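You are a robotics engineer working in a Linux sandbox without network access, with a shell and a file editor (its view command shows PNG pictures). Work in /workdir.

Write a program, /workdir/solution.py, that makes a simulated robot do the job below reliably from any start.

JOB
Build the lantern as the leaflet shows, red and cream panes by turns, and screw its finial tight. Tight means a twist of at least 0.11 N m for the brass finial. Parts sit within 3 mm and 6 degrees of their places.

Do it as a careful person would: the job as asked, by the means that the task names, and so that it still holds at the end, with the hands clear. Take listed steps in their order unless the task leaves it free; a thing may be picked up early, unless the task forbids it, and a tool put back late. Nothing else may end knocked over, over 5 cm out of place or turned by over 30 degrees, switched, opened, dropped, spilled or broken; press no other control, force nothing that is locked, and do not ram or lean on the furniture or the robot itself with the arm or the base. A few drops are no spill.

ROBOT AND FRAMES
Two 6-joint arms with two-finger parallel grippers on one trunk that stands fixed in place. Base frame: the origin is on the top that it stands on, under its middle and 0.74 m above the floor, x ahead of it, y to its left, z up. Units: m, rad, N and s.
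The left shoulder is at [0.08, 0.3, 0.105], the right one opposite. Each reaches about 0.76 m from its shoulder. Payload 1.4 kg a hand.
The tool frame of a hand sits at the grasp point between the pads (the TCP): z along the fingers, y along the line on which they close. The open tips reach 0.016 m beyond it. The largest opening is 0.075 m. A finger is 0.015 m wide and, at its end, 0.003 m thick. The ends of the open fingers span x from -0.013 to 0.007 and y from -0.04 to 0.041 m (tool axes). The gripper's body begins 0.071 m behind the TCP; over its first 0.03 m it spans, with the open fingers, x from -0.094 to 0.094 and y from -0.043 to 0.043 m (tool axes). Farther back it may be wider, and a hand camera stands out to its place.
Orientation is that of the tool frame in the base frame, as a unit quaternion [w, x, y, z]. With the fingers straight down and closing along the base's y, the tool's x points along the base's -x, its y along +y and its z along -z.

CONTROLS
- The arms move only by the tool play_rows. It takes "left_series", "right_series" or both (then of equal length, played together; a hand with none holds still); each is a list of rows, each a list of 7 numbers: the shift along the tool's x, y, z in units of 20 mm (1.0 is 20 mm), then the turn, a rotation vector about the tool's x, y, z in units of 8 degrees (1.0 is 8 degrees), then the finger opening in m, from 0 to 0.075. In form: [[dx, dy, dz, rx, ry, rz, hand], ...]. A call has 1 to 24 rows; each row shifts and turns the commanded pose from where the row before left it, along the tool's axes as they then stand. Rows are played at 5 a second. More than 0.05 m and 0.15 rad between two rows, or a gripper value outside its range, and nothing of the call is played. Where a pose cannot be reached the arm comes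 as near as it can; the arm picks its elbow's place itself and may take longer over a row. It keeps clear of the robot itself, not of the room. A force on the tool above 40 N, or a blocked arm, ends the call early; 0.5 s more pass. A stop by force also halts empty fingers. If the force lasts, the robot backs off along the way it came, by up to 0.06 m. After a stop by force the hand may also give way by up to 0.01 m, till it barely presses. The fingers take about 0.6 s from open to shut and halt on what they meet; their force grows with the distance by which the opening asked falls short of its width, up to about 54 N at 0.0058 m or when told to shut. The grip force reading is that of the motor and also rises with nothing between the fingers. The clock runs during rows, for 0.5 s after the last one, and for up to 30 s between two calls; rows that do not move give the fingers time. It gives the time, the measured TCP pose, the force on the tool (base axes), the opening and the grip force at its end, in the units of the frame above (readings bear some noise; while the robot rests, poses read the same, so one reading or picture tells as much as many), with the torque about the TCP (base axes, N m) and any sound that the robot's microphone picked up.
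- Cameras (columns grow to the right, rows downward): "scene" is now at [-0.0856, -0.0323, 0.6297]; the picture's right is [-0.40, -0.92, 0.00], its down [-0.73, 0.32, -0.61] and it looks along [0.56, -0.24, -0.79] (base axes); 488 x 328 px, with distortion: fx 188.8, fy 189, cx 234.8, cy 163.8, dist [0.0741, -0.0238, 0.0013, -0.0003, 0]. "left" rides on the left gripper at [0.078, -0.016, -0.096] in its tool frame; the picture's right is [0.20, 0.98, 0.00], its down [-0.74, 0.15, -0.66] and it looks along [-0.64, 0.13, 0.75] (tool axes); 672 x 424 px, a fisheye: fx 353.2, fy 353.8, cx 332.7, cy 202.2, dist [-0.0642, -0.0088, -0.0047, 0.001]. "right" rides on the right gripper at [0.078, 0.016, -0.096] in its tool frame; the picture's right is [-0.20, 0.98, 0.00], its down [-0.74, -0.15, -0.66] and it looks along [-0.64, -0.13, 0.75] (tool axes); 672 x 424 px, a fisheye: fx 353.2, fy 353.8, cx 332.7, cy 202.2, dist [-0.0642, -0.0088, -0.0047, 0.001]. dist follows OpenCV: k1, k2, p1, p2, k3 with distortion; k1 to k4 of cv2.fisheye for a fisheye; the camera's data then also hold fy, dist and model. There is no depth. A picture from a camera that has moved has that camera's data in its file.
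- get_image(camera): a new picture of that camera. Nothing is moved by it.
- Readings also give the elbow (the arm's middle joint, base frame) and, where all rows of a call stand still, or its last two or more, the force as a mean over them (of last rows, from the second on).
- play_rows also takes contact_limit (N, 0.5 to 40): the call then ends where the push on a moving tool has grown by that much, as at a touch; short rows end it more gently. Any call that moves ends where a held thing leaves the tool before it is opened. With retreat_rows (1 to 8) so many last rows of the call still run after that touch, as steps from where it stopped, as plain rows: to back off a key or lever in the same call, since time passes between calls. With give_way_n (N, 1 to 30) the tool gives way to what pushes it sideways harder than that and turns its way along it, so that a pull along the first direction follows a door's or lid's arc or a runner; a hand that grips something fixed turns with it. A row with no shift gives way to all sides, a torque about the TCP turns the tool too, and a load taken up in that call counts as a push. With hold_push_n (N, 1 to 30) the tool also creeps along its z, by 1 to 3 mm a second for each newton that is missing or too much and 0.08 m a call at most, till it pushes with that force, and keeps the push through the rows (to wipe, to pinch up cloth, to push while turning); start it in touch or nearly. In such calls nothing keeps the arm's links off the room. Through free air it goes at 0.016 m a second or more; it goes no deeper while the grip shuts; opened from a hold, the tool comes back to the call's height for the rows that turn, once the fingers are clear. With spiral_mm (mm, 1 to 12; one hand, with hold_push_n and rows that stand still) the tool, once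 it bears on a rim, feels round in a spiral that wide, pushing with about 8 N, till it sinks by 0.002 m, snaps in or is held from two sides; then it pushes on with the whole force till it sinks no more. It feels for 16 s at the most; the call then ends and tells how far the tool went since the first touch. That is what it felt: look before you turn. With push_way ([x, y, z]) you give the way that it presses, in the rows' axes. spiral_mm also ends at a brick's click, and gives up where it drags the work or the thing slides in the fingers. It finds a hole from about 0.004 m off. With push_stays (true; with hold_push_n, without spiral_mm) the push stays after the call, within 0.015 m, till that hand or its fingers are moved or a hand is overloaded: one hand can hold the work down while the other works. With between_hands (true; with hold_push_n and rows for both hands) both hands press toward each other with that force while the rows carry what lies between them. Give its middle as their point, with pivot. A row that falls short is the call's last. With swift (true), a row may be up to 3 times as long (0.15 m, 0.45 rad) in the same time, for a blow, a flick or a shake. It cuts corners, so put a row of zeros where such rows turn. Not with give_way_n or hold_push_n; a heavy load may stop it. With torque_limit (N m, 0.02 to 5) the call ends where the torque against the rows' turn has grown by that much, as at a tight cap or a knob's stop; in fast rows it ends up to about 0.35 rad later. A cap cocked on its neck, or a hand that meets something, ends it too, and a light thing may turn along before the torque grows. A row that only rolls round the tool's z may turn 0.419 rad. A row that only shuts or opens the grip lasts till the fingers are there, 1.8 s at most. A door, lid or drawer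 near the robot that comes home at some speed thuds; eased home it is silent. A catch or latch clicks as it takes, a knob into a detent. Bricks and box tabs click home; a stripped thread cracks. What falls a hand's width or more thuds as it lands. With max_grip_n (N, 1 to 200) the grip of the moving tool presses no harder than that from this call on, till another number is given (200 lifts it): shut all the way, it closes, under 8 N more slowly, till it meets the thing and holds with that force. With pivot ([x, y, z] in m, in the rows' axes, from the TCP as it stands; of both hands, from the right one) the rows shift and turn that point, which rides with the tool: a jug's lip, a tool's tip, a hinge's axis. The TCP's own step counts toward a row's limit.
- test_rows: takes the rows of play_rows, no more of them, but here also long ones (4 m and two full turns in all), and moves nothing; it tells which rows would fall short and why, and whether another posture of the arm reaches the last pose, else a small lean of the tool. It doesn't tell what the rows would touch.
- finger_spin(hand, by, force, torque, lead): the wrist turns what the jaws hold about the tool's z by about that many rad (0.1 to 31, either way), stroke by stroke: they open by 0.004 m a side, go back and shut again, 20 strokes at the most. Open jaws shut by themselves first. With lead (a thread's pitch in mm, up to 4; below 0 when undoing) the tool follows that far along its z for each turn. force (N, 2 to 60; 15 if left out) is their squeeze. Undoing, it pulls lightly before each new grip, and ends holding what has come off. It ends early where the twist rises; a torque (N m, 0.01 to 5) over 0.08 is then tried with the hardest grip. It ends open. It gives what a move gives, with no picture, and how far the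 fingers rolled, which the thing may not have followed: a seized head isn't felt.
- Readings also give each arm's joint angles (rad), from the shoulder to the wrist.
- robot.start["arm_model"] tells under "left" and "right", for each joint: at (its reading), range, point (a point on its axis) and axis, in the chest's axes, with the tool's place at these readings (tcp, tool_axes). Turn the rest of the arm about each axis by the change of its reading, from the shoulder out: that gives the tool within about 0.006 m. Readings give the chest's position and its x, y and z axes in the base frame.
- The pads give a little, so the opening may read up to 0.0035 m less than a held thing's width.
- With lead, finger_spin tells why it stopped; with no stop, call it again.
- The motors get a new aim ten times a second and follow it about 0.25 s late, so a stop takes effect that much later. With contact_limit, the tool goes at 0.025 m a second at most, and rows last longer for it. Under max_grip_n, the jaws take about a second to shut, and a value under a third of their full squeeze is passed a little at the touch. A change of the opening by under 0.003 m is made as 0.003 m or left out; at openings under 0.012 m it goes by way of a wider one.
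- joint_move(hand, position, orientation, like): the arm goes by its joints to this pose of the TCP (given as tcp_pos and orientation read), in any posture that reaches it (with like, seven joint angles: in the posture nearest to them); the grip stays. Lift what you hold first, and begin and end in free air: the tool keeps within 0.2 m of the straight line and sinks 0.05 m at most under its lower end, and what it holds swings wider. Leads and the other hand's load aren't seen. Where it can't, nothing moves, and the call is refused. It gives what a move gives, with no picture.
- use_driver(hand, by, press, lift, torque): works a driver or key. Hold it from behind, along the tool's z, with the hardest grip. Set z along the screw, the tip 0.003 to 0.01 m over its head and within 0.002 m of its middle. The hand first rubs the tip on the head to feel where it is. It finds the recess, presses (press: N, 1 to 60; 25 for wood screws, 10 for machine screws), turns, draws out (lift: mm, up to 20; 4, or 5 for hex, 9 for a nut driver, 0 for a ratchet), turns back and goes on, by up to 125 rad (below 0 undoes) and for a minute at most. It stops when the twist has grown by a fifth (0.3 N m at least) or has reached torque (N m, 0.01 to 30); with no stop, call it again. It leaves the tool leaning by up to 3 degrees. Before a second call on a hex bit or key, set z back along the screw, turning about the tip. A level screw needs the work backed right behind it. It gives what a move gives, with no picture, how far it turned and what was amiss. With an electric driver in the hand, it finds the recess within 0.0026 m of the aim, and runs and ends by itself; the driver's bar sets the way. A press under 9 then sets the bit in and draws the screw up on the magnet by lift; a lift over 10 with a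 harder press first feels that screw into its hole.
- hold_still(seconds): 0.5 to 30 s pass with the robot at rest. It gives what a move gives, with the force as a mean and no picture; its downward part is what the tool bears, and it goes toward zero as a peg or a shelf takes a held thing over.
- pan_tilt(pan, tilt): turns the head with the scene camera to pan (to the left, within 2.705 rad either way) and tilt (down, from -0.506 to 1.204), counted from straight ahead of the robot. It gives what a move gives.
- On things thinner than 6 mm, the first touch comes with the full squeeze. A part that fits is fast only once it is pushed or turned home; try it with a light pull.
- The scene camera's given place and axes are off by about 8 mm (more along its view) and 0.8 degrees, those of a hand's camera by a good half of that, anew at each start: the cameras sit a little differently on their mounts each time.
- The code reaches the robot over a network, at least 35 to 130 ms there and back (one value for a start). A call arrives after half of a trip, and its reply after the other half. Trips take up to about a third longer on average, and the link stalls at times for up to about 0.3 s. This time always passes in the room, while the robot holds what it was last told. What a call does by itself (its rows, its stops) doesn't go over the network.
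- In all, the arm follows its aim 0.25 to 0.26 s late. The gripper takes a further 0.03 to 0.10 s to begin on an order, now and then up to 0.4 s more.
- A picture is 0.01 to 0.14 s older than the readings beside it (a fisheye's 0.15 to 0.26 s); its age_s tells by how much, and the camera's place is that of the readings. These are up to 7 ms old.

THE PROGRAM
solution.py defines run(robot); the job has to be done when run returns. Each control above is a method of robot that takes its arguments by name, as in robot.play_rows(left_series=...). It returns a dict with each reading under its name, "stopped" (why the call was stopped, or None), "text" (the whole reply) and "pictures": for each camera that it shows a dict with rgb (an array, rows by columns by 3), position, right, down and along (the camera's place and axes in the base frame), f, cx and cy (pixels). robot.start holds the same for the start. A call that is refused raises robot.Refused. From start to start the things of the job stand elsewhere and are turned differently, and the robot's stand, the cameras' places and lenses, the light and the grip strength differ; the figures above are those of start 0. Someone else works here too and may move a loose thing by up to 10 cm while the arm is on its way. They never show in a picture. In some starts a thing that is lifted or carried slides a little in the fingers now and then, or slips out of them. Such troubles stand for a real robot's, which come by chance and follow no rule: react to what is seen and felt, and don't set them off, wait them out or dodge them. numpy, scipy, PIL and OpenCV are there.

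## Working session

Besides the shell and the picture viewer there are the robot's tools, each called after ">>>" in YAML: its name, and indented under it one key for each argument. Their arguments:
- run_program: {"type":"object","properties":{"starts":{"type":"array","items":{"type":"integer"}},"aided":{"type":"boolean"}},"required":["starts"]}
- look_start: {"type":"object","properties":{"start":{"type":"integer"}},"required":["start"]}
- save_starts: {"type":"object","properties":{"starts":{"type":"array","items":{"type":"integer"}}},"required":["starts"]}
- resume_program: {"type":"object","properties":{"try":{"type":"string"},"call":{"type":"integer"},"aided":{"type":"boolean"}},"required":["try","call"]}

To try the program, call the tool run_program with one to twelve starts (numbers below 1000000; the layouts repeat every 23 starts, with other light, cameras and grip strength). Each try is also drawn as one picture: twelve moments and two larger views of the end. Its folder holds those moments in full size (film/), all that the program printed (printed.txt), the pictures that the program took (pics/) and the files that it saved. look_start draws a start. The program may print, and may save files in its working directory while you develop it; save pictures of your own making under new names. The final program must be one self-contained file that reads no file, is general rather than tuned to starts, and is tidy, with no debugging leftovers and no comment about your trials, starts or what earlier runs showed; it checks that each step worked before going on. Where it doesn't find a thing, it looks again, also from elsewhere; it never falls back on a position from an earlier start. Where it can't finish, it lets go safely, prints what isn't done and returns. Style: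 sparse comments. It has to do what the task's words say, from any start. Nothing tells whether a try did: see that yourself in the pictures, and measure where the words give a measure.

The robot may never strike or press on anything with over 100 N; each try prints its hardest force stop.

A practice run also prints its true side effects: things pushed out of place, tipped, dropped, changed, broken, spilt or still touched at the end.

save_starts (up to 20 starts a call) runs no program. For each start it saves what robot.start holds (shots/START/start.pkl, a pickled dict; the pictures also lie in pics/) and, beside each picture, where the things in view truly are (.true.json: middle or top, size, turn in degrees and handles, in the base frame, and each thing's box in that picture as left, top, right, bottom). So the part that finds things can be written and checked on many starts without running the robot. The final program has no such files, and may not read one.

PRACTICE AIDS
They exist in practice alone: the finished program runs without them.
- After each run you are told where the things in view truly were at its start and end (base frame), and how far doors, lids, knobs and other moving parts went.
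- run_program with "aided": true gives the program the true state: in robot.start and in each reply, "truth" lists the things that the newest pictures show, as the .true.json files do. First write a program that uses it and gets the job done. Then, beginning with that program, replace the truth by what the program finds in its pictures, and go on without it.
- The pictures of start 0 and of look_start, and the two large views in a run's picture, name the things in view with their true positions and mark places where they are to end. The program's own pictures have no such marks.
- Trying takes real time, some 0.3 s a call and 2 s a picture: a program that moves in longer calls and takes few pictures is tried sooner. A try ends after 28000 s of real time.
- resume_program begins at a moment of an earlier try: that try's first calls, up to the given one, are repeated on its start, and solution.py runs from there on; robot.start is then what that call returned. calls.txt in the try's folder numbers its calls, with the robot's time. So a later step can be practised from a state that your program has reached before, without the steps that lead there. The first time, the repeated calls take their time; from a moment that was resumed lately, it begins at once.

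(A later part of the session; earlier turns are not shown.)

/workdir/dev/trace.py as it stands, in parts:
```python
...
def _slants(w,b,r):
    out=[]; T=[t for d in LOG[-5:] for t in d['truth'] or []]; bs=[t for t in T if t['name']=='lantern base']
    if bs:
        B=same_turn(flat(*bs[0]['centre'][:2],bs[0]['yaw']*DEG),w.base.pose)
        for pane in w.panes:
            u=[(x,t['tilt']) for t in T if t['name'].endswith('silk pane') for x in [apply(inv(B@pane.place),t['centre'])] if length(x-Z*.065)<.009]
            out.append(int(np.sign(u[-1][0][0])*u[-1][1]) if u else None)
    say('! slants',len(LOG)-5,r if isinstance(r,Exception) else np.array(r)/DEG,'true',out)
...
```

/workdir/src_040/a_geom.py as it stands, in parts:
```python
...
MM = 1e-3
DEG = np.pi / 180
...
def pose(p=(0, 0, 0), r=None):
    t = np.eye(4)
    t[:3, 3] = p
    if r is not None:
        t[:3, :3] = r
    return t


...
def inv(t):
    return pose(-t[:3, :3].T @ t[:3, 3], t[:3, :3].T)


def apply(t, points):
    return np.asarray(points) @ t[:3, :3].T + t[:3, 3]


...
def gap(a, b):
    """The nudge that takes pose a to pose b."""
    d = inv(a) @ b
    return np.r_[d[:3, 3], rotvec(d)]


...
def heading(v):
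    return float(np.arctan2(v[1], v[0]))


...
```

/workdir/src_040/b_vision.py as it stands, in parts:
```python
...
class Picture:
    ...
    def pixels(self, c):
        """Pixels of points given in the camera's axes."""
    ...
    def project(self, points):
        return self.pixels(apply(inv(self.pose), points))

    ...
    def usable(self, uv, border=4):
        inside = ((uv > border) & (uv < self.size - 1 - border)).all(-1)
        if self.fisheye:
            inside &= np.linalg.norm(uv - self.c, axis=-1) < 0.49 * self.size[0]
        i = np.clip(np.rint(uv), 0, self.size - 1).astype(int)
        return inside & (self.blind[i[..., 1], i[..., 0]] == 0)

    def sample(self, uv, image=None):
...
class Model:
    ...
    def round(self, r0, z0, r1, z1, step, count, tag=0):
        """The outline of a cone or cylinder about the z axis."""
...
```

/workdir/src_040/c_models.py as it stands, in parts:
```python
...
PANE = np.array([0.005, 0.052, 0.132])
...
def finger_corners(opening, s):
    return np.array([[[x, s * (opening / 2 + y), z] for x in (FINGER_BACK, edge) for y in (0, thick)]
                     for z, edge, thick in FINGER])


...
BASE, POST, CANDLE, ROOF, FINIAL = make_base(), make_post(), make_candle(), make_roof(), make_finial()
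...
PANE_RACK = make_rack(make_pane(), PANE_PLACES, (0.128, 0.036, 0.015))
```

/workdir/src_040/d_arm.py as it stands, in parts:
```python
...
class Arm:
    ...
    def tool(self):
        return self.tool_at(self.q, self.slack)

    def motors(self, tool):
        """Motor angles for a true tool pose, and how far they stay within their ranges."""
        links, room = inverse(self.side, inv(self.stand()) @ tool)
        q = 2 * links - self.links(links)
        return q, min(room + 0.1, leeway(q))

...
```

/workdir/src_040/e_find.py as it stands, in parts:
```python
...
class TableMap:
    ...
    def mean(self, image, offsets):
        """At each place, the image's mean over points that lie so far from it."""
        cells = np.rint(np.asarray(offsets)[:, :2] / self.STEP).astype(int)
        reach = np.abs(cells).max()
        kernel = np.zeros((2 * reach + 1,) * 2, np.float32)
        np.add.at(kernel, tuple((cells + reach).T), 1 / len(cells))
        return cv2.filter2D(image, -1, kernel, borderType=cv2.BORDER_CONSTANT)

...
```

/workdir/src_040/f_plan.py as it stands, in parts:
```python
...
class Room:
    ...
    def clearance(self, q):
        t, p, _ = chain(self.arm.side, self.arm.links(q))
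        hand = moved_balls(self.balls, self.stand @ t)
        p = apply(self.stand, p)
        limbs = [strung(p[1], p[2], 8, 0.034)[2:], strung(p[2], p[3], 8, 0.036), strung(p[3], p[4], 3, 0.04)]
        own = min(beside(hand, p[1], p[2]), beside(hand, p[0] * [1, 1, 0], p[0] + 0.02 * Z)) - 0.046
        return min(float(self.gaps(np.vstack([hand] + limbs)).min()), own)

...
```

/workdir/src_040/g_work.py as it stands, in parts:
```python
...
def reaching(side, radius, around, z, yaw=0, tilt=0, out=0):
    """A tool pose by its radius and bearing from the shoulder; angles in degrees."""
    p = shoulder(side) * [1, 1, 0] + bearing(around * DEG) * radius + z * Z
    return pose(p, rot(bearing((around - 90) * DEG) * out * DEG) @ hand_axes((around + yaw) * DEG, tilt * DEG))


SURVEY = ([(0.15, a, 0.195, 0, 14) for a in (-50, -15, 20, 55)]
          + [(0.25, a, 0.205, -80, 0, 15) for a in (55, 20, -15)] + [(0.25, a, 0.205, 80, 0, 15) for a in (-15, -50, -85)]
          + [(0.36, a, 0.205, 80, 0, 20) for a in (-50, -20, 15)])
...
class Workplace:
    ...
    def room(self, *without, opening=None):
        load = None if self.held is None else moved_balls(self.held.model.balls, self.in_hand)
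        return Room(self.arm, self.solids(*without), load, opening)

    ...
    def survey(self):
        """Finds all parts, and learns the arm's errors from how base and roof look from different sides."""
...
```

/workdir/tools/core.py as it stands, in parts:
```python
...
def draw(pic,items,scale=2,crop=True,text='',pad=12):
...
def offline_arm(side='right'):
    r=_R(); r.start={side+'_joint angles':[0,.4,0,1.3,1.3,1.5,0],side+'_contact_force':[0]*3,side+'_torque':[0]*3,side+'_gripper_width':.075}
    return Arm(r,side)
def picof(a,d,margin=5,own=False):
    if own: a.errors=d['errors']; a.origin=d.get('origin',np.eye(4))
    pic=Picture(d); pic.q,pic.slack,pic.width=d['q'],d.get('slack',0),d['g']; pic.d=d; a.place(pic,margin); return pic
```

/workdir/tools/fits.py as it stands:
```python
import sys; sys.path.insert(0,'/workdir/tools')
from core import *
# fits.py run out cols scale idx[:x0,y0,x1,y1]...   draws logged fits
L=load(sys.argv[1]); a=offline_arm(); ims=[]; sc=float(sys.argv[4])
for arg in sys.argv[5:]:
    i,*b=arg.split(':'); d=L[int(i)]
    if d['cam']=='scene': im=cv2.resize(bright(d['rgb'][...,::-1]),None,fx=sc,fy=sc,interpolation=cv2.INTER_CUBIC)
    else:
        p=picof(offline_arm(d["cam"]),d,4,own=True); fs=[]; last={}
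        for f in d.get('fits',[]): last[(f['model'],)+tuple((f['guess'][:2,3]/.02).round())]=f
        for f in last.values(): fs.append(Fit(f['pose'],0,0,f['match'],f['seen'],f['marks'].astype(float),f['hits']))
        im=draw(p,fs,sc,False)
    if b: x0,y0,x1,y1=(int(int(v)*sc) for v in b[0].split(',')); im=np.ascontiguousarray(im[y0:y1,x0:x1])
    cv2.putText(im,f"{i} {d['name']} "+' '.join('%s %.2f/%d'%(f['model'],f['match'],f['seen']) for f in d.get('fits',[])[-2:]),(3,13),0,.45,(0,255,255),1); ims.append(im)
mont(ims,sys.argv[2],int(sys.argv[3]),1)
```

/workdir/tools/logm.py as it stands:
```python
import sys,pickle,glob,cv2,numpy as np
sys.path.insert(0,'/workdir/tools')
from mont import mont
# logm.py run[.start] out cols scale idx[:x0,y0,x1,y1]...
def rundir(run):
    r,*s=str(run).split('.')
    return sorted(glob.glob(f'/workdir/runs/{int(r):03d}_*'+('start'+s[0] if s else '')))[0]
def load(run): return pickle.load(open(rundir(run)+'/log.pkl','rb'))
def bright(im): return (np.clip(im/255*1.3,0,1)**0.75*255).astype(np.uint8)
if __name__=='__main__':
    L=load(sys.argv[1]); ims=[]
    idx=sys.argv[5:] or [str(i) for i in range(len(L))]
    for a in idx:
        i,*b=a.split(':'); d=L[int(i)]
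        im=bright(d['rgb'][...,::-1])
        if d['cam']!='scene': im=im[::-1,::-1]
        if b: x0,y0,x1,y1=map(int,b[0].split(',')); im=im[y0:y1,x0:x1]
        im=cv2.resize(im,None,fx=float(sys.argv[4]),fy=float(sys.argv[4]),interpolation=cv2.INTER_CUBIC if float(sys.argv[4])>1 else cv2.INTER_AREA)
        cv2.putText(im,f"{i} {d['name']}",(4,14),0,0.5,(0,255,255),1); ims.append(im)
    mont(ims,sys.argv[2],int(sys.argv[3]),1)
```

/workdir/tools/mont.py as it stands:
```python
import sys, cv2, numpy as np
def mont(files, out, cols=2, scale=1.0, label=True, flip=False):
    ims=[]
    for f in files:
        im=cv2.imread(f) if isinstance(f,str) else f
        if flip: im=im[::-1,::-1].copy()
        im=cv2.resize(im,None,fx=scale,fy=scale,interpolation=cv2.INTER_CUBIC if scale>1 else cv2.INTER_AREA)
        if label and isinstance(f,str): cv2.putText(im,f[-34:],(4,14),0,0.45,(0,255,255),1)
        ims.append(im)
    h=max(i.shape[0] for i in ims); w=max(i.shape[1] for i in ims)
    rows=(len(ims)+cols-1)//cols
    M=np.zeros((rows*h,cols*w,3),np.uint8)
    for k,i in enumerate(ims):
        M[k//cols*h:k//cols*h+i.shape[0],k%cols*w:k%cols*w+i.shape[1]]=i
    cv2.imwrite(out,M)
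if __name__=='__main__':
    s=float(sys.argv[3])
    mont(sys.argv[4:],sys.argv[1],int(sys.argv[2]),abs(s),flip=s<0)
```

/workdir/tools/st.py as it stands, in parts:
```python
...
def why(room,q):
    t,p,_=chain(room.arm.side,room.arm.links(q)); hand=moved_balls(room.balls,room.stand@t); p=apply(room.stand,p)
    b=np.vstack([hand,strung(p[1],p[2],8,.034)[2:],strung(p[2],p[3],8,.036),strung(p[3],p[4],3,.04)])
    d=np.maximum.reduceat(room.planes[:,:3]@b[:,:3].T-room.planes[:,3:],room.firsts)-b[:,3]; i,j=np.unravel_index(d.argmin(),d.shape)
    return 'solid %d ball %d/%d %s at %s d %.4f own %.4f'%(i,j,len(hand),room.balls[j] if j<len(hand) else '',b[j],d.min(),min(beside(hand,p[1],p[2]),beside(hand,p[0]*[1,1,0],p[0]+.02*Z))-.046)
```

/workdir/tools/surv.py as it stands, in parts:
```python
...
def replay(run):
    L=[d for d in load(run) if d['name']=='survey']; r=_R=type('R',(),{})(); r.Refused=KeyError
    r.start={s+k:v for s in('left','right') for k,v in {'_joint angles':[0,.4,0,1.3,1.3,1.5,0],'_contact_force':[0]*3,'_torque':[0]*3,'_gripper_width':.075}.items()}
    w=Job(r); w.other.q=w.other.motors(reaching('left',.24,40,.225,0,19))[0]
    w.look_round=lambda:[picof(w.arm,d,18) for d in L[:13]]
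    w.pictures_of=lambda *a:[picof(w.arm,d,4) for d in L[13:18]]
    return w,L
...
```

```bash
cd /workdir && cat > tools/patt.py <<'E'
import sys; sys.path.insert(0,'/workdir/tools')
from st import *
def near_blind(pic):
    v=copy.copy(pic); v.blind=np.zeros_like(pic.blind)
    c=finger_corners(pic.width,1)
    for pair in zip(c,c[1:]): cv2.fillConvexPoly(v.blind,cv2.convexHull(np.rint(pic.project(apply(pic.tool,np.vstack(pair)))).astype(np.int32)),1)
    v.blind=cv2.dilate(v.blind,np.ones((5,5),np.uint8)); return v
def tone(pic):
    r,g,b=np.moveaxis(np.log(pic.soft+4),-1,0); return np.dstack([r-g,g*0.35]).astype(np.float32)
class Pattern:
    def __init__(s,pic,t):
        pic=near_blind(pic); eye=apply(inv(t),pic.pose[:3,3]); sx,sy=np.sign(eye[:2])
        pts=np.array([(sx*PANE[0]/2,sy*y,z) for y in np.arange(-.02,.0261,.002) for z in np.arange(.016,.131,.002)]+[(sx*x,sy*.026,z) for x in(.0017,.001,0) for z in np.arange(.016,.131,.002)])
        uv=pic.project(apply(t,pts)); ok=pic.usable(uv); s.points=pts[ok]; s.tone=pic.sample(uv[ok],tone(pic))
    def scores(s,pic,img,poses):
        t=inv(pic.pose)@poses; uv=pic.pixels(np.einsum('kij,nj->kni',t[:,:3,:3],s.points)+t[:,None,:3,3])
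        w=pic.usable(uv)[...,None].astype(np.float32); n=w.sum(1,keepdims=True)+1e-6
        a,b=pic.sample(uv,img),s.tone[None]
        a=(a-(a*w).sum(1,keepdims=True)/n)*w; b=(b-(b*w).sum(1,keepdims=True)/n)*w
        return ((a*b).sum(1)/np.sqrt((a*a).sum(1)*(b*b).sum(1)+1e-9)).mean(1)*(n[:,0,0]>.4*len(s.points))
    def search(s,pic,in_hand,dev,count=300):
        pic=near_blind(pic); img=tone(pic); rng=np.random.default_rng(0); kept=np.zeros((1,6))
        for noise in(1.2,.6,.3,.15,.08,.04):
            tries=np.vstack([kept,kept[np.arange(count)%len(kept)]+noise*rng.normal(size=(count,6))])
            moves=np.tile(np.eye(4),(len(tries),1,1)); moves[:,:3,3]=(tries*dev)[:,:3]; moves[:,:3,:3]=Rotation.from_rotvec((tries*dev)[:,3:]).as_matrix()
            sc=s.scores(pic,img,pic.tool@moves@in_hand); o=np.argsort(.003*(tries**2).sum(1)-sc); kept=tries[o[:20]]
        return sc[o[0]],kept[0]*dev,moves[o[0]]@in_hand
U=np.r_[[MM]*3,[DEG]*3]
if __name__=='__main__':
  import time
  for run in sys.argv[1:]:
    L=load(run)
    for i,d in enumerate(L):
        if d['name']=='put pane' and d.get('g',1)<.006 and L[i-1]['name']=='take pane':
            a=picof(offline_arm(),L[i-1],4,own=True); b=picof(offline_arm(),d,4,own=True)
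            t=L[i-1]['fits'][-1]['pose']; ih=inv(b.tool)@[f for f in d['fits'] if f['model'] in('RED','CREAM')][0]['guess']
            P=Pattern(a,t); t0=time.time()
            s0,m0,_=P.search(b,ih,np.r_[.3*MM,.4*MM,.3*MM,.3*DEG,.1*DEG,.5*DEG],100); s1,m1,n=P.search(b,ih,np.r_[4*MM,.4*MM,5*MM,.3*DEG,5*DEG,.5*DEG])
            print(run,i,len(P.points),'%.2f %.2f'%(s0,s1),(m1/U).round(1),'foot',(gap(ih,n)/U).round(1)[1:4],'%.1fs'%(time.time()-t0))
E
python3 tools/patt.py 040.2 040.3 040.14 040.24 040.15
```

```text
040.2 66 1566 0.82 0.81 [-1.5  0.2  2.6  0.1 -0.1  0.1] foot [-2.2 -2.2 -0.1] 1.6s
040.2 71 1566 0.83 0.84 [-1.3  0.3  1.5  0.1  1.2  0.7] foot [ 0.8 -1.2  1.2] 1.6s
040.2 76 1566 0.38 0.89 [2.5 0.3 9.  0.1 6.  0.4] foot [12.9 -9.   6. ] 1.8s
040.3 66 1566 0.80 0.80 [-2.4 -0.   2.2  0.   1.2  0.6] foot [-0.4 -1.6  1.2] 1.6s
040.3 71 1566 0.77 0.78 [-1.5  0.3  1.   0.   1.5  0.4] foot [ 1.6 -0.8  1.5] 1.5s
040.3 76 1566 0.81 0.81 [-1.5 -0.   2.6 -0.  -0.2  0.5] foot [-2.4 -2.3 -0.2] 1.5s
040.3 81 1566 0.97 0.97 [-1.7  0.1  2.6 -0.   0.  -0.1] foot [-2.2 -2.1  0. ] 1.6s
040.3 86 1566 0.98 0.98 [-0.7  0.2  2.6  0.   0.4 -0.1] foot [-0.4 -2.4  0.4] 1.6s
040.3 91 1566 0.98 0.98 [-1.6  0.3  1.9 -0.1  0.4  0. ] foot [-1.3 -1.2  0.4] 1.6s
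040.14 84 1566 0.81 0.81 [-2.  -0.2  2.8  0.   0.9  0.2] foot [-0.8 -2.3  0.9] 1.6s
040.14 89 1566 0.85 0.86 [-1.6  0.1  1.1  0.2  0.6  0.2] foot [-0.5 -0.9  0.6] 1.5s
040.14 94 1566 0.86 0.86 [-0.7 -0.   0.6  0.1  0.5  0.5] foot [ 0.2 -0.5  0.5] 1.5s
040.14 99 1566 0.97 0.98 [-0.3  0.   2.1 -0.   1.   0. ] foot [ 1.3 -1.9  1. ] 1.6s
040.14 104 1566 0.98 0.98 [-0.2  0.1 -0.1  0.   0.8 -0.1] foot [1.6 0.1 0.8] 1.5s
040.14 109 1557 0.99 0.99 [-1.1  0.1  2.3  0.   0.5 -0. ] foot [-0.8 -1.8  0.5] 1.5s
040.24 79 1566 0.79 0.79 [-1.5  0.   1.5 -0.1  0.8  0.3] foot [-0.1 -1.1  0.8] 1.5s
040.24 84 1566 0.79 0.79 [-1.5  0.   0.5  0.1  1.2  0.6] foot [ 1.1 -0.3  1.2] 1.5s
040.24 89 1566 0.84 0.84 [-1.4  0.1  2.   0.2  0.5  0.5] foot [-0.8 -1.6  0.5] 1.5s
040.24 94 1566 0.98 0.98 [-0.1  0.  -0.1  0.   0.9 -0.1] foot [1.8 0.  0.9] 1.5s
040.24 99 1566 0.98 0.98 [-1.   0.1  1.2 -0.   2.8  0.1] foot [ 4.5 -0.8  2.8] 1.5s
040.24 104 1566 0.99 0.99 [ 0.6 -0.1 -0.8 -0.   0.3  0.1] foot [1.6 0.5 0.3] 1.6s
040.15 66 1566 0.74 0.84 [-0.9 -0.2  2.6  0.2  3.   0.3] foot [ 4.6 -2.3  3. ] 1.5s
040.15 73 1566 0.85 0.85 [-0.7  0.   0.1  0.1  0.4  0.4] foot [ 0.2 -0.   0.4] 1.5s
040.15 78 1566 0.84 0.84 [-0.5  0.  -0.9  0.   1.   0. ] foot [1.9 0.9 1. ] 1.5s
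040.15 83 1566 0.97 0.98 [-0.6  0.1  1.2 -0.1  3.5 -0. ] foot [ 6.6 -0.9  3.5] 1.5s
040.15 88 1566 0.99 0.99 [ 0.7  0.   0.2  0.1  0.2 -0.1] foot [ 1.1 -0.5  0.2] 1.6s
040.15 93 1566 0.97 0.98 [ 0.8  0.1  2.9 -0.   1.1 -0.1] foot [ 2.1 -3.   1.1] 1.5s
```

```bash
cd /workdir && cat tools/surv.py; cat runs/040_start16/trace.txt | cut -c1-200; python3 tools/fits.py 040.16 /workdir/view/a.png 3 0.7 12 13 14 15 16 17
```

```text
import sys; sys.path.insert(0,'/workdir/tools')
from core import *
import time
class Fake:
    Refused=KeyError
def replay(run):
    L=[d for d in load(run) if d['name']=='survey']; r=_R=type('R',(),{})(); r.Refused=KeyError
    r.start={s+k:v for s in('left','right') for k,v in {'_joint angles':[0,.4,0,1.3,1.3,1.5,0],'_contact_force':[0]*3,'_torque':[0]*3,'_gripper_width':.075}.items()}
    w=Job(r); w.other.q=w.other.motors(reaching('left',.24,40,.225,0,19))[0]
    w.look_round=lambda:[picof(w.arm,d,18) for d in L[:13]]
    w.pictures_of=lambda *a:[picof(w.arm,d,4) for d in L[13:18]]
    return w,L
if __name__=='__main__':
  _red=redness; R=[]
  def redness(*a): R.append(_red(*a)); return R[-1]
  import core; core.redness=redness
  _cal=calibrate
  def cal(a,s,f): print([len(x) for x in s],len(f),end=' '); return _cal(a,s,f)
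  core.calibrate=cal
  for run in sys.argv[1:]:
    w,L=replay(run); t=time.time(); R.clear()
    try: w.survey()
    except Trouble as e: print('trouble',e)
    print(run,'%.0fs'%(time.time()-t),np.round(R,2),[(p.name,(p.pose[:2,3]*1000).round()) for p in w.parts[:4]])
* survey t11 c6
! Lost('the base is not where it was') t70 c42 < work:2146 survey:1500
* regain t70 c42
* survey t74 c44
! Trouble('no free way for the hand') t74 c44 < work:2146 survey:1475 look_round:1461 travel:1409
* regain t74 c44
* survey t77 c46
! Trouble('no free way for the hand') t77 c46 < work:2146 survey:1475 look_round:1461 travel:1409
* regain t77 c46
* survey t80 c48
! Trouble('no free way for the hand') t80 c48 < work:2146 survey:1475 look_round:1461 travel:1409
* stand_down t80 c48
base [0.421, -0.156] -13.0 | po2 [206 139 -17] 0 | pa4 [ 201 -138  -15] 0 | po3 [ 177 -126  -17] 0 | pa4 [171  -7 -15] 0 | po3 [166 -81 -17] 0 | pa4 [191 -94 -15] 0 | po2 [192  95 -17] 0 | pa4 [161  3
```

View /workdir/view/a.png

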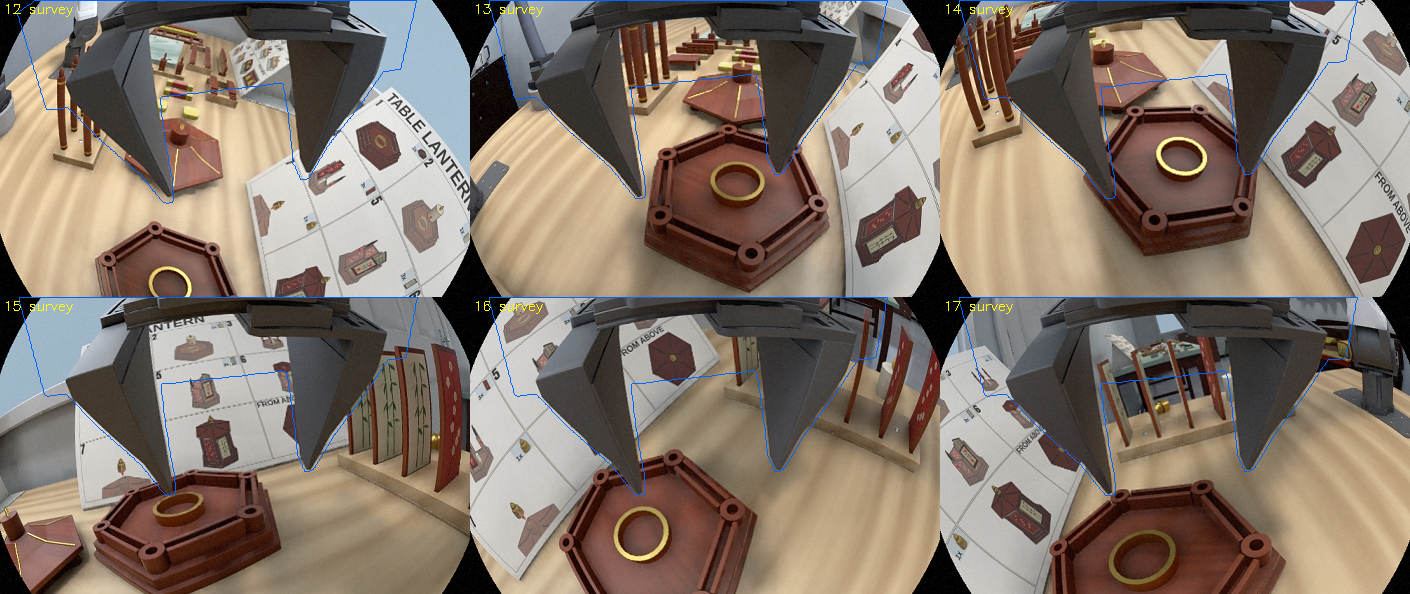

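```bash
cd /workdir && cat > /tmp/t4.py <<'E'
import sys; sys.path.insert(0,'/workdir/tools')
from surv import *
from st import why
w,L=replay('040.16')
try: w.survey()
except Trouble as e: print(e)
R=pickle.load(open('/workdir/runs/040_start16/rec.pkl','rb')); w.arm.q=[r for r in R if r['side']=='right'][-1]['q']
print((w.arm.errors[:6]/DEG).round(1),why(w.room(),w.arm.q))
for radius, around, *rest in SURVEY:
    q,s=w.arm.motors(reaching("right", radius, around + 12, *rest)); print(radius,around,'%.3f'%s,(q/DEG).round(),'%.3f'%w.room().clearance(q))
E
python3 /tmp/t4.py; python3 tools/surv.py 040.17 040.24 040.2 040.15
```

```text
the base is not where it was
[ 0.   0.7 -0.5 -3.6 -0.6 -1.1] solid 40 ball 266/270 [ 0.083  0.016 -0.1    0.019] at [ 0.3792 -0.0495  0.2692  0.019 ] d 0.1062 own 0.1707
0.15 -50 -0.022 [-37. -26. 108.  88.  91.   2.] 0.034
0.15 -15 -0.021 [ -3. -26. 108.  88.  91.   1.] 0.034
0.15 20 -0.022 [ 31. -27. 108.  88.  90.   0.] 0.034
0.15 55 -0.023 [ 65. -27. 109.  88.  89.  -1.] 0.033
0.25 55 0.076 [ 54. -14. 100.  83.  86.  69.] 0.036
0.25 20 0.077 [ 20. -13. 100.  83.  87.  70.] 0.099
0.25 -15 0.078 [-14. -13. 100.  82.  88.  70.] 0.044
0.25 -15 0.078 [  8. -13. 100.  82.  93. -68.] 0.044
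0.25 -50 0.077 [-26. -13. 100.  83.  94. -67.] 0.044
0.25 -85 0.076 [-60. -14. 100.  83.  95. -67.] 0.081
0.36 -50 0.210 [-30.   5.  84.  75.  94. -71.] 0.066
0.36 -20 0.210 [ -0.   6.  84.  75.  93. -71.] 0.041
0.36 15 0.211 [ 34.   5.  84.  75.  93. -72.] 0.079
[4] 1 [9] 1 trouble red and cream panes can't be told apart
040.17 7s [0.66 0.71 0.   0.   0.   0.  ] [('base', array([ 247., -158.])), ('post', array([207.,  33.])), ('post', array([253.,  33.])), ('post', array([206.,  79.]))]
[6] 1 [9] 1 trouble the roof is not to be seen
040.24 11s [0.69 0.68 0.66 0.   0.   0.  ] [('base', array([ 345., -178.])), ('post', array([199., -17.])), ('post', array([245., -17.])), ('post', array([199.,  29.]))]
[5] 1 [9] 1 [16, 3] 1 [16, 3] 1 040.2 20s [0.71 0.67 0.73 0.   0.   0.   0.72 0.68 0.75 0.   0.   0.  ] [('base', array([ 422., -194.])), ('roof', array([408.,  35.])), ('candle', array([ 275., -196.])), ('finial', array([ 411., -485.]))]
[5] 1 [11] 1 [16, 3] 1 [16, 3] 1 040.15 22s [0.62 0.55 0.67 0.   0.   0.   0.63 0.57 0.67 0.   0.   0.  ] [('base', array([ 269., -400.])), ('roof', array([ 367., -153.])), ('candle', array([  85., -451.])), ('finial', array([ 374., -632.]))]
```

```bash
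cd /workdir && cat > /tmp/t5.py <<'E'
import sys; sys.path.insert(0,'/workdir/tools')
from surv import *
import core
_c=confirm; ims=[]
def c(pics,model,guesses,*a,**k):
    r=_c(pics,model,guesses,*a,**k)
    if model is WATCH:
        print((guesses[0][:2,3]*1000).round(),[('%.2f/%d'%(f.match,f.seen),(f.pose[:2,3]*1000).round(),round(heading(f.pose[:3,0])/DEG)) for p,f in r])
        if len(ims)<N: ims.extend(draw(p,[f],1.5,True,'%.2f'%f.match,25) for p,f in r[:3])
    return r
core.confirm=c
for run,WATCH,N in(('040.24',ROOF,3),('040.17',PANE_RACK,6)):
    w,L=replay(run)
    try: w.survey()
    except Trouble as e: print(e)
    print([(t['name'],t['centre'],t['yaw'],t['tilt']) for t in L[1]['truth']+L[12]['truth'] if 'roof' in t['name'] or 'silk pane' in t['name']])
mont(ims,'/workdir/view/a.png',3,1)
E
python3 /tmp/t5.py
```

```text
[370.  25.] [('0.57/214', array([371.,  33.]), 35), ('0.51/227', array([371.,  32.]), 34), ('0.51/193', array([369.,  30.]), 36)]
[385.  28.] [('0.57/214', array([372.,  33.]), 35), ('0.52/226', array([371.,  32.]), 34), ('0.51/193', array([370.,  30.]), 36)]
[355.  25.] [('0.57/214', array([371.,  33.]), 35), ('0.52/227', array([370.,  32.]), 34), ('0.50/193', array([369.,  29.]), 36)]
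[379.  13.] [('0.57/214', array([371.,  33.]), 35), ('0.52/227', array([371.,  32.]), 34), ('0.50/193', array([369.,  30.]), 36)]
[367.  40.] [('0.57/214', array([371.,  33.]), 35), ('0.52/227', array([371.,  32.]), 34), ('0.52/193', array([370.,  30.]), 36)]
[364.  10.] [('0.51/224', array([370.,  31.]), 36), ('0.50/193', array([369.,  29.]), 36), ('0.07/203', array([371.,  22.]), 15)]
the roof is not to be seen
[('red silk pane', [0.227, -0.382, 0.069], -90.0, 0), ('cream silk pane', [0.362, -0.382, 0.069], -90.0, 0), ('red silk pane', [0.272, -0.382, 0.069], -90.0, 0), ('cream silk pane', [0.407, -0.382, 0.069], -90.0, 0), ('red silk pane', [0.317, -0.382, 0.069], -90.0, 0), ('cream silk pane', [0.452, -0.382, 0.069], -90.0, 0), ('lantern roof', [0.379, 0.028, 0.034], -86.0, 0), ('red silk pane', [0.227, -0.382, 0.069], -90.0, 0), ('cream silk pane', [0.362, -0.382, 0.069], -90.0, 0), ('red silk pane', [0.272, -0.382, 0.069], -90.0, 0), ('cream silk pane', [0.407, -0.382, 0.069], -90.0, 0), ('red silk pane', [0.317, -0.382, 0.069], -90.0, 0), ('cream silk pane', [0.452, -0.382, 0.069], -90.0, 0), ('lantern roof', [0.379, 0.028, 0.034], -86.0, 0)]
[ 340. -329.] [('0.73/192', array([ 339., -328.]), 0), ('0.72/168', array([ 338., -327.]), 0), ('0.49/183', array([ 338., -326.]), 0), ('0.57/155', array([ 339., -328.]), 0), ('0.43/214', array([ 338., -328.]), 0)]
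[ 295. -329.] [('0.55/204', array([ 293., -327.]), 0), ('0.65/165', array([ 296., -329.]), 0), ('0.46/194', array([ 294., -327.]), 0), ('0.52/153', array([ 293., -325.]), 0), ('0.34/222', array([ 293., -328.]), 1)]
[ 385. -329.] [('0.68/201', array([ 389., -329.]), 0), ('0.55/181', array([ 388., -326.]), 0), ('0.67/144', array([ 383., -327.]), 0), ('0.70/138', array([ 387., -327.]), 0), ('0.44/217', array([ 383., -326.]), 0)]
red and cream panes can't be told apart
[('red silk pane', [0.227, -0.332, 0.069], -90.0, 0), ('cream silk pane', [0.362, -0.332, 0.069], -90.0, 0), ('red silk pane', [0.276, -0.332, 0.069], -90.0, 3), ('cream silk pane', [0.407, -0.332, 0.069], -90.0, 0), ('red silk pane', [0.32, -0.332, 0.069], -90.0, 2), ('cream silk pane', [0.452, -0.332, 0.069], -90.0, 0), ('lantern roof', [0.398, 0.068, 0.034], -92.0, 0), ('red silk pane', [0.227, -0.332, 0.069], -90.0, 0), ('cream silk pane', [0.362, -0.332, 0.069], -90.0, 0), ('red silk pane', [0.276, -0.332, 0.069], -90.0, 3), ('cream silk pane', [0.407, -0.332, 0.069], -90.0, 0), ('red silk pane', [0.32, -0.332, 0.069], -90.0, 2), ('cream silk pane', [0.452, -0.332, 0.069], -90.0, 0), ('lantern roof', [0.398, 0.068, 0.034], -92.0, 0)]
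```

View /workdir/view/a.png

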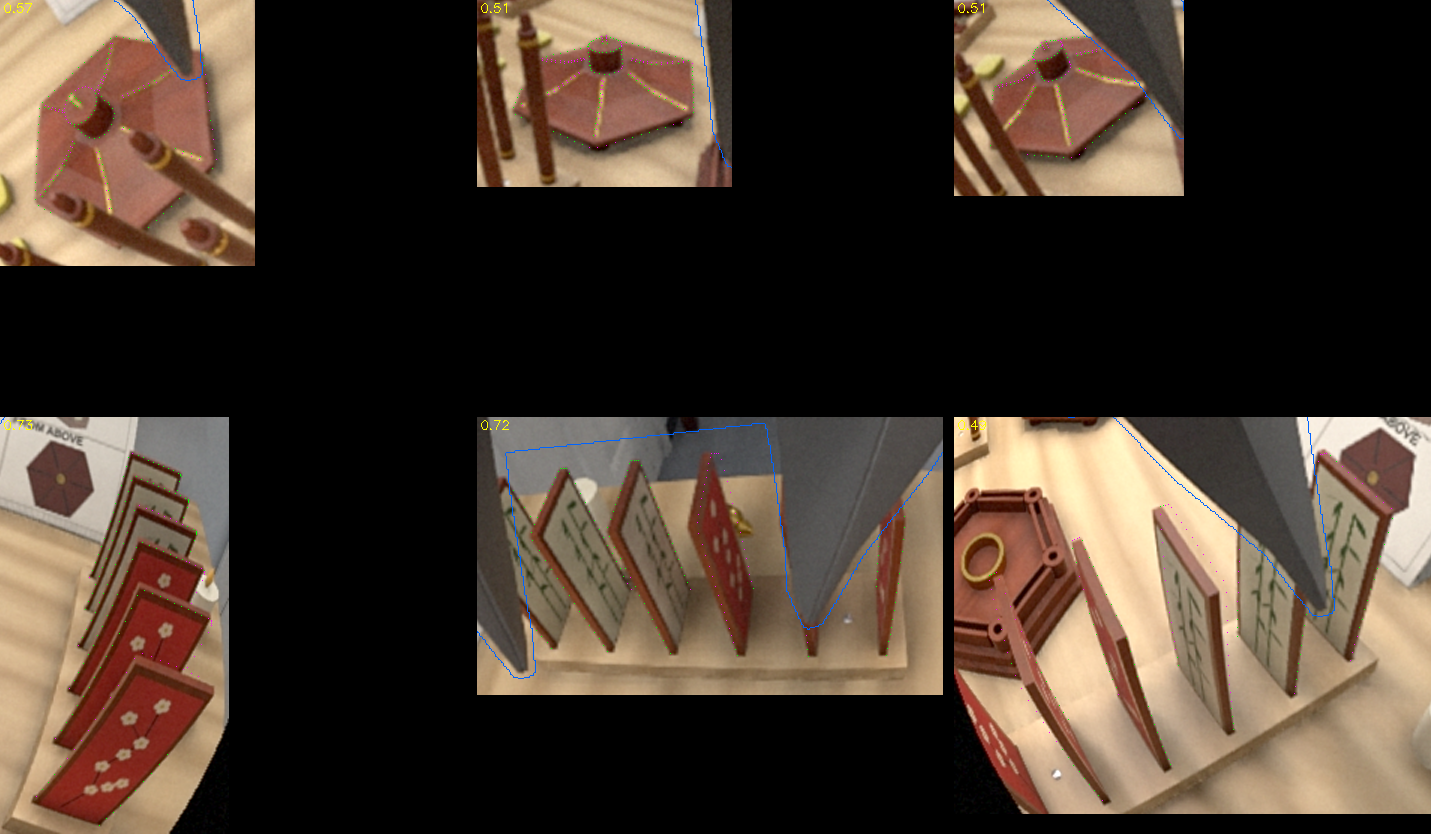

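```bash
cd /workdir && python3 - <<'E'
import glob,re,collections,numpy as np
S=collections.defaultdict(list)
for f in sorted(glob.glob('runs/0[34]*/trace.txt')):
    cur='?'; k=0
    for l in open(f):
        if l.startswith('TAKE'): cur=l.split()[1]
        m=re.match(r'  (see|lantern|held|roof|gap) .*? (\d\.\d\d)/(\d+)',l)
        if m: S[m[1],cur].append((float(m[2]),int(m[3]),f.split('/')[1]))
for k,v in sorted(S.items()):
    v=[x for x in v if x[1]>20]; v.sort(); print(k,len(v),'median %.2f'%v[len(v)//2][0],[(a,b,c[:3]+c[9:]) for a,b,c in v[:5]])
E
```

```text
('gap', 'finial') 80 median 0.65 [(0.5, 64, '04024'), (0.5, 64, '0403'), (0.51, 61, '04014'), (0.52, 64, '0345'), (0.52, 65, '0330')]
('held', 'base') 13 median 0.79 [(0.74, 278, '03411'), (0.75, 269, '0402'), (0.75, 271, '0342'), (0.75, 283, '04024'), (0.75, 289, '04015')]
('held', 'candle') 35 median 0.67 [(0.51, 70, '0403'), (0.51, 71, '0368'), (0.56, 71, '0343'), (0.56, 72, '04027'), (0.59, 71, '04014')]
('held', 'finial') 28 median 0.76 [(0.38, 50, '04024'), (0.55, 47, '0330'), (0.59, 41, '0347'), (0.61, 33, '04027'), (0.65, 48, '0368')]
('held', 'pane') 94 median 0.62 [(0.17, 66, '04024'), (0.23, 66, '04027'), (0.25, 72, '04015'), (0.26, 73, '0368'), (0.26, 74, '04015')]
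('held', 'post') 204 median 0.73 [(0.15, 86, '04024'), (0.24, 86, '04015'), (0.3, 86, '04015'), (0.34, 85, '0345'), (0.38, 84, '04024')]
('held', 'roof') 22 median 0.75 [(0.7, 181, '0403'), (0.71, 177, '04027'), (0.72, 177, '04027'), (0.72, 183, '0368'), (0.72, 185, '0343')]
('lantern', '?') 11 median 0.63 [(0.59, 378, '0378'), (0.59, 414, '0388'), (0.6, 396, '0378'), (0.6, 415, '0398'), (0.61, 377, '0398')]
('lantern', 'candle') 40 median 0.88 [(0.02, 270, '0348'), (0.79, 332, '0368'), (0.8, 265, '04014'), (0.82, 229, '04014'), (0.83, 277, '0368')]
('lantern', 'pane') 318 median 0.65 [(0.16, 553, '0402'), (0.48, 384, '04015'), (0.48, 389, '04024'), (0.49, 354, '04024'), (0.49, 386, '04024')]
('lantern', 'post') 234 median 0.78 [(0.59, 764, '04015'), (0.65, 444, '04015'), (0.65, 657, '04024'), (0.65, 666, '04015'), (0.65, 708, '04015')]
('lantern', 'roof') 10 median 0.83 [(0.8, 212, '04024'), (0.82, 197, '04014'), (0.82, 200, '0345'), (0.83, 202, '04027'), (0.83, 211, '0368')]
('roof', 'finial') 110 median 0.75 [(0.48, 154, '03411'), (0.5, 168, '04024'), (0.52, 161, '03411'), (0.57, 88, '04024'), (0.57, 173, '04024')]
('see', 'base') 39 median 0.89 [(0.82, 219, '04014'), (0.83, 261, '04024'), (0.84, 256, '03411'), (0.84, 284, '04027'), (0.85, 218, '0342')]
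('see', 'candle') 28 median 0.73 [(0.49, 112, '04027'), (0.52, 117, '0368'), (0.53, 111, '03411'), (0.55, 111, '03411'), (0.56, 111, '04014')]
('see', 'finial') 28 median 0.76 [(0.49, 76, '04024'), (0.64, 72, '0345'), (0.68, 76, '04024'), (0.71, 63, '04014'), (0.72, 74, '04014')]
('see', 'pane') 144 median 0.77 [(0.51, 83, '04017'), (0.51, 92, '04017'), (0.55, 95, '03411'), (0.6, 81, '0347'), (0.62, 72, '04015')]
('see', 'post') 156 median 0.76 [(0.42, 113, '0347'), (0.47, 112, '0347'), (0.59, 112, '04015'), (0.59, 113, '0345'), (0.61, 110, '04024')]
('see', 'roof') 20 median 0.81 [(0.73, 204, '04015'), (0.74, 194, '0343'), (0.74, 196, '04024'), (0.75, 192, '04014'), (0.75, 192, '0403')]
```

```bash
cd /workdir && awk '/TAKE pane/{n++} n==1||n==6' runs/040_start15/trace.txt | cut -c1-130 | head -56; python3 tools/fits.py 040.15 /workdir/view/a.png 2 1 66 67
```

```text
TAKE pane [ 187.8 -538.7] tilt 20 h 0.122 t464 c340
  see 64 [-1.5  0.9 -0.5 -0.1  0.3 -0.3] 0.92/78 true-est [-9.6  5.7  0.5] tilt 0/0.3
  see 65 [ 1.  -1.1  0.7 -0.1 -0.1 -0. ] 0.85/82 true-est [-10.4   6.6  -0.2] tilt 0/0.3
  taken  0.0042 53.0
 PUT t480 c350
  lantern 66 [-0.4 -0.9 -0.7 -0.  -0.1 -0.3] 0.66/570 true-est [-11.6   6.5   0.1]
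  held 66 [-0.4  3.6 -1.   1.4  0.1 -0.1] 0.71/72 kept true-est [-12.9   5.   -0.1] tilt 2/0.3
  lantern 67 [-0.7  3.   0.7  0.4  0.3  0.2] 0.61/534 true-est [-9.1  4.9 -0.6]
  held 67 [-0.3  0.3 -0.   0.1  0.  -0. ] 1.00/1 kept true-est [-11.4   2.8  -0.8] tilt 2/0.3
  steer failed [ 0.1 -0.7 -0.8] [-27.  10.  87.  81.  69. -65.] t515 c381
  lower [-1.6 -0.6 16.8] -> [-1.7 -2.1 13.7] False F 3.4 t525 c393
  steer failed [-0.9 -0.6  0.6] [-26.   9.  88.  80.  70. -65.] t538 c408
  steer failed [-2.  -1.5 -0. ] [-29.   8.  89.  79.  67. -66.] t551 c424
  lower [-0.9 -2.1 17.5] -> [-0.  -1.9 13.6] False F 2.8 t565 c440
  lower [ 0.2 -1.2 17. ] -> [ 0.7 -2.  13.7] False F 2.4 t572 c448
  steer failed [ 1.2 -2.2 -0.2] [-28.  10.  86.  81.  68. -66.] t584 c463
  lantern 68 [ 0.6 -2.9 -0.8 -0.4 -0.1 -0.2] 0.62/492 true-est [-11.4   6.5   0.2]
  held 68 [ 0.5  8.2  5.9  5.6 -0.1  0.2] 0.41/44 kept true-est [-13.7   4.7  -0.8] tilt 3/3.9
  steer failed [-1.5 -1.4  0.9] [-30.   8.  90.  78.  65. -66.] t597 c479
  steer failed [-0.6 -0.7  0. ] [-27.   8.  89.  79.  69. -66.] t611 c495
  lower [-1.3 -1.7 15.9] -> [-2.2 -2.1 14.1] False F 3.4 t618 c502
  lower [-0.4 -2.5 17.1] -> [-0.4 -2.6 17.1] False F 2.7 t628 c514
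  lower [-2.4 -0.7 17.2] -> [-2.4 -0.8 17.2] False F 3.1 t635 c522
  steer failed [-2.1 -0.3 -1.7] [-28.   8.  88.  79.  68. -66.] t647 c537
  lantern 69 [-0.6  0.7 -0.1  0.2  0.   0. ] 0.65/521 true-est [-10.5   6.4   0.3]
  held 69 [ 0.1  1.  -1.3  2.9 -0.   0. ] 0.40/30 kept true-est [-12.7   4.4  -3.5] tilt 1/0.5
  steer failed [-0.8  0.  -1.2] [-26.   8.  89.  79.  70. -65.] t664 c557
  lower [-0.9 -0.9 17.3] -> [-0.6 -1.4 17.1] False F 2.8 t667 c561
  steer failed [-2.1 -0.8 -2.4] [-29.   9.  87.  80.  67. -66.] t680 c576
  lower [-1.9 -2.9 17.1] -> [-2.5 -3.4 17.5] False F 3.2 t692 c590
  steer failed [-2.9 -0.2 -3.1] [-30.  10.  87.  81.  66. -66.] t705 c605
  lower [ 0.8 -2.1 16. ] -> [-0.1 -3.7  6.4] True F -0.8 t716 c617
  lower [ 0.5 -3.9  3.9] -> [-0.1 -4.6  4.6] False F 2.5 t720 c620
  lantern 70 [ 1.5  0.2  0.6 -0.2 -0.2  0.1] 0.70/520 true-est [-11.4   5.2  -0.3]
  DONE  true-est [-11.4   4.1  -0.4] tilt 0/0.3
TAKE pane [ 412.8 -539.8] tilt 20 h 0.122 t938 c769
  see 91 [ 0.9  0.9 -0.3 -0.1 -0.1 -0.1] 0.72/78 true-est [-11.5   6.8   0.3] tilt 0/0.1
  see 92 [-0.7  1.7 -0.1 -0.2  0.2  0. ] 0.70/82 true-est [-11.2   4.8   0.4] tilt 0/0.3
  taken  0.0042 53.1
 PUT t953 c779
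  lantern 93 [ 0.5  0.5 -0.4 -0.  -0.2  0.1] 0.58/323 true-est [-11.    4.9   0.1]
  held 93 [ 0.1 -0.5 -0.7 -3.4 -0.   0. ] 0.25/72 kept true-est [-9.9  6.4 -4.2] tilt 0/0.3
  steer failed [-0.8 -3.9 -0.9] [-20. -15. 111.  76.  66. -45.] t976 c798
  lantern 94 [-0.3 -1.9 -0.2 -0.2  0.  -0.1] 0.58/337 true-est [-12.    6.5   0.3]
  held 94 [ 0.2  3.7 -1.3  1.9 -0.   0.1] 0.31/48 kept true-est [-11.3   6.6  -2.9] tilt 7/7.7
  steer failed [-1.2 -1.6 -1.8] [-28. -11. 109.  78.  61. -43.] t988 c814
  lower [-2.1 -0.7 17.7] -> [-2.1 -0.5 17.3] False F 2.9 t998 c820
  lower [-0.9 -1.3 16.9] -> [-1.6 -1.8 17.5] False F 3.7 t1008 c832
  lower [-0.8  0.4 17.3] -> [1.8 0.1 6.3] True F -1.0 t1023 c851
  lower [ 1.2 -0.2  4. ] -> [ 1.5 -0.6  4.2] False F 3.9 t1027 c854
  lantern 95 [ 1.3  0.1  0.6 -0.1 -0.2  0.1] 0.53/400 true-est [-12.8   5.5  -0.3]
  DONE  true-est [-13.1   4.8  -0.1] tilt 0/0.5
* straighten_panes t1040 c860
  lantern 96 [-1.5  1.2 -0.8  0.2  0.3 -0.5] 0.57/386 true-est [-11.    5.7   0.5]
  lantern 97 [ 0.5 -0.8 -0.1 -0.2 -0.1  0.5] 0.52/386 true-est [-11.9   5.9   0.6]
  lantern 98 [-0.9  1.   0.   0.3  0.3 -0.4] 0.51/393 true-est [-10.6   5.8   0.6]
```

View /workdir/view/a.png

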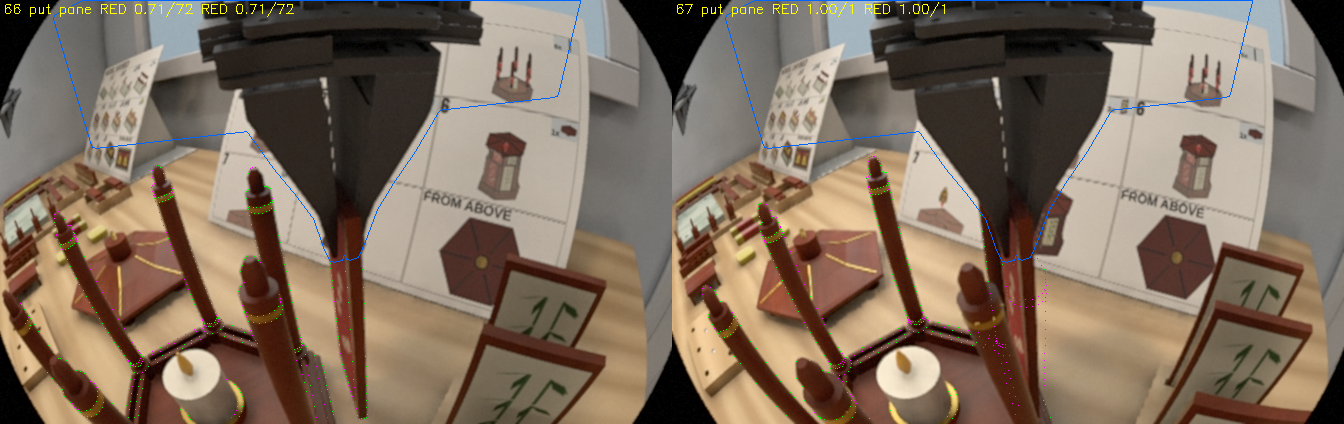

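```bash
cd /workdir && python3 - <<'E'
import glob,re,collections,numpy as np
for f in sorted(glob.glob('runs/0[234]*/trace.txt')):
    cur='?'; n=0; out=[]; last=None; lz=0
    for l in open(f):
        if l.startswith('TAKE'): cur=l.split()[1]; n+=1; last=None; k=0
        m=re.match(r'  lantern .*true-est \[(.*?)\]',l)
        m=re.match(r'  (held|see) (\d+) \[(.*?)\].*?(used|kept)? true-est \[(.*?)\] tilt (\d+)/([\d.]+)',l)
        if m:
            z=float(m[5].split()[2]); dt=abs(int(m[6])-float(m[7])); d=[float(x) for x in m[3].split()]
            if m[1]=='held':
                k+=1
                big=m[4]=='used' and (np.linalg.norm(d[:3])>3.5)
                if (last is not None and abs(z-last)>2.2) or dt>=1.7 and cur!='finial' or big: out.append('%s#%d look%d pic%s dz %.1f tilt %s/%s %s'%(cur,n,k,m[2],z-(last or 0),m[6],m[7],d if big else ''))
            last=z
    if n>3: print(f.split('/')[1],n,out)
E
```

```text
021_start0 13 ['base#2 look1 pic26 dz -3.1 tilt 1/0.6 ', 'pane#10 look2 pic73 dz -1.4 tilt 0/1.1 [-0.4, -3.7, 0.6, -1.0, 0.1, 0.1]', 'pane#12 look1 pic84 dz 1.2 tilt 0/1.5 [-0.1, 4.5, -1.1, 1.5, 0.0, -0.1]', 'pane#12 look2 pic85 dz -0.9 tilt 1/1.0 [-0.2, -3.6, 0.6, -1.0, 0.1, 0.4]', 'pane#13 look1 pic90 dz 2.9 tilt 0/1.5 [-0.8, 5.4, -1.1, 1.6, -0.3, -4.2]', 'pane#13 look2 pic91 dz -1.1 tilt 2/1.5 [0.2, -4.6, 1.2, -1.6, -0.2, -0.2]']
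034_start11 16 ['post#6 look1 pic48 dz 0.3 tilt 0/0.3 [1.0, 3.9, -0.2, 1.5, -0.5, 0.0]', 'pane#9 look1 pic66 dz -2.3 tilt 0/1.0 [0.3, -4.3, 1.1, -1.0, 0.2, -0.0]']
034_start2 13 ['pane#13 look1 pic86 dz -2.6 tilt 0/0.2 ']
034_start3 16 ['base#2 look1 pic26 dz -2.7 tilt 0/0.1 ', 'pane#9 look1 pic66 dz -1.6 tilt 0/0.9 [0.0, -4.2, 1.0, -0.8, 0.2, -0.1]']
034_start5 16 ['pane#9 look1 pic66 dz -1.0 tilt 0/1.1 [0.1, -4.5, 1.0, -1.0, 0.2, -0.2]', 'finial#16 look2 pic109 dz 2.9 tilt 0/0.6 ']
034_start7 17 ['pane#9 look1 pic66 dz -1.4 tilt 0/0.5 [0.1, -4.1, 1.0, -0.8, 0.2, -0.1]', 'pane#11 look1 pic76 dz -0.9 tilt 0/0.9 [-0.0, -4.3, 0.9, -0.8, 0.2, -0.1]', 'pane#14 look1 pic91 dz -0.5 tilt 0/1.1 [-0.1, -4.2, 1.3, -0.9, 0.2, -0.0]']
036_start8 16 ['candle#1 look3 pic22 dz -2.6 tilt 0/0.9 ', 'base#2 look1 pic26 dz -2.9 tilt 1/0.6 ']
040_start14 17 []
040_start15 15 ['pane#9 look1 pic66 dz 0.1 tilt 2/0.3 ', 'pane#9 look2 pic67 dz -0.7 tilt 2/0.3 ', 'pane#9 look4 pic69 dz -2.7 tilt 1/0.5 ', 'pane#14 look1 pic93 dz -4.6 tilt 0/0.3 ']
040_start17 11 ['post#8 look2 pic74 dz 0.4 tilt 1/0.7 [2.5, 3.4, -2.8, -0.2, 0.2, -0.0]']
040_start2 11 ['pane#11 look1 pic76 dz -6.2 tilt 6/1.7 [-0.0, 5.0, -0.8, 1.5, -0.0, -0.0]']
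040_start24 16 []
040_start27 17 []
040_start3 16 ['base#2 look1 pic26 dz -2.8 tilt 1/0.5 ', 'finial#16 look1 pic115 dz -2.8 tilt 90/89.8 ', 'finial#16 look2 pic116 dz 2.3 tilt 1/0.8 ']
```

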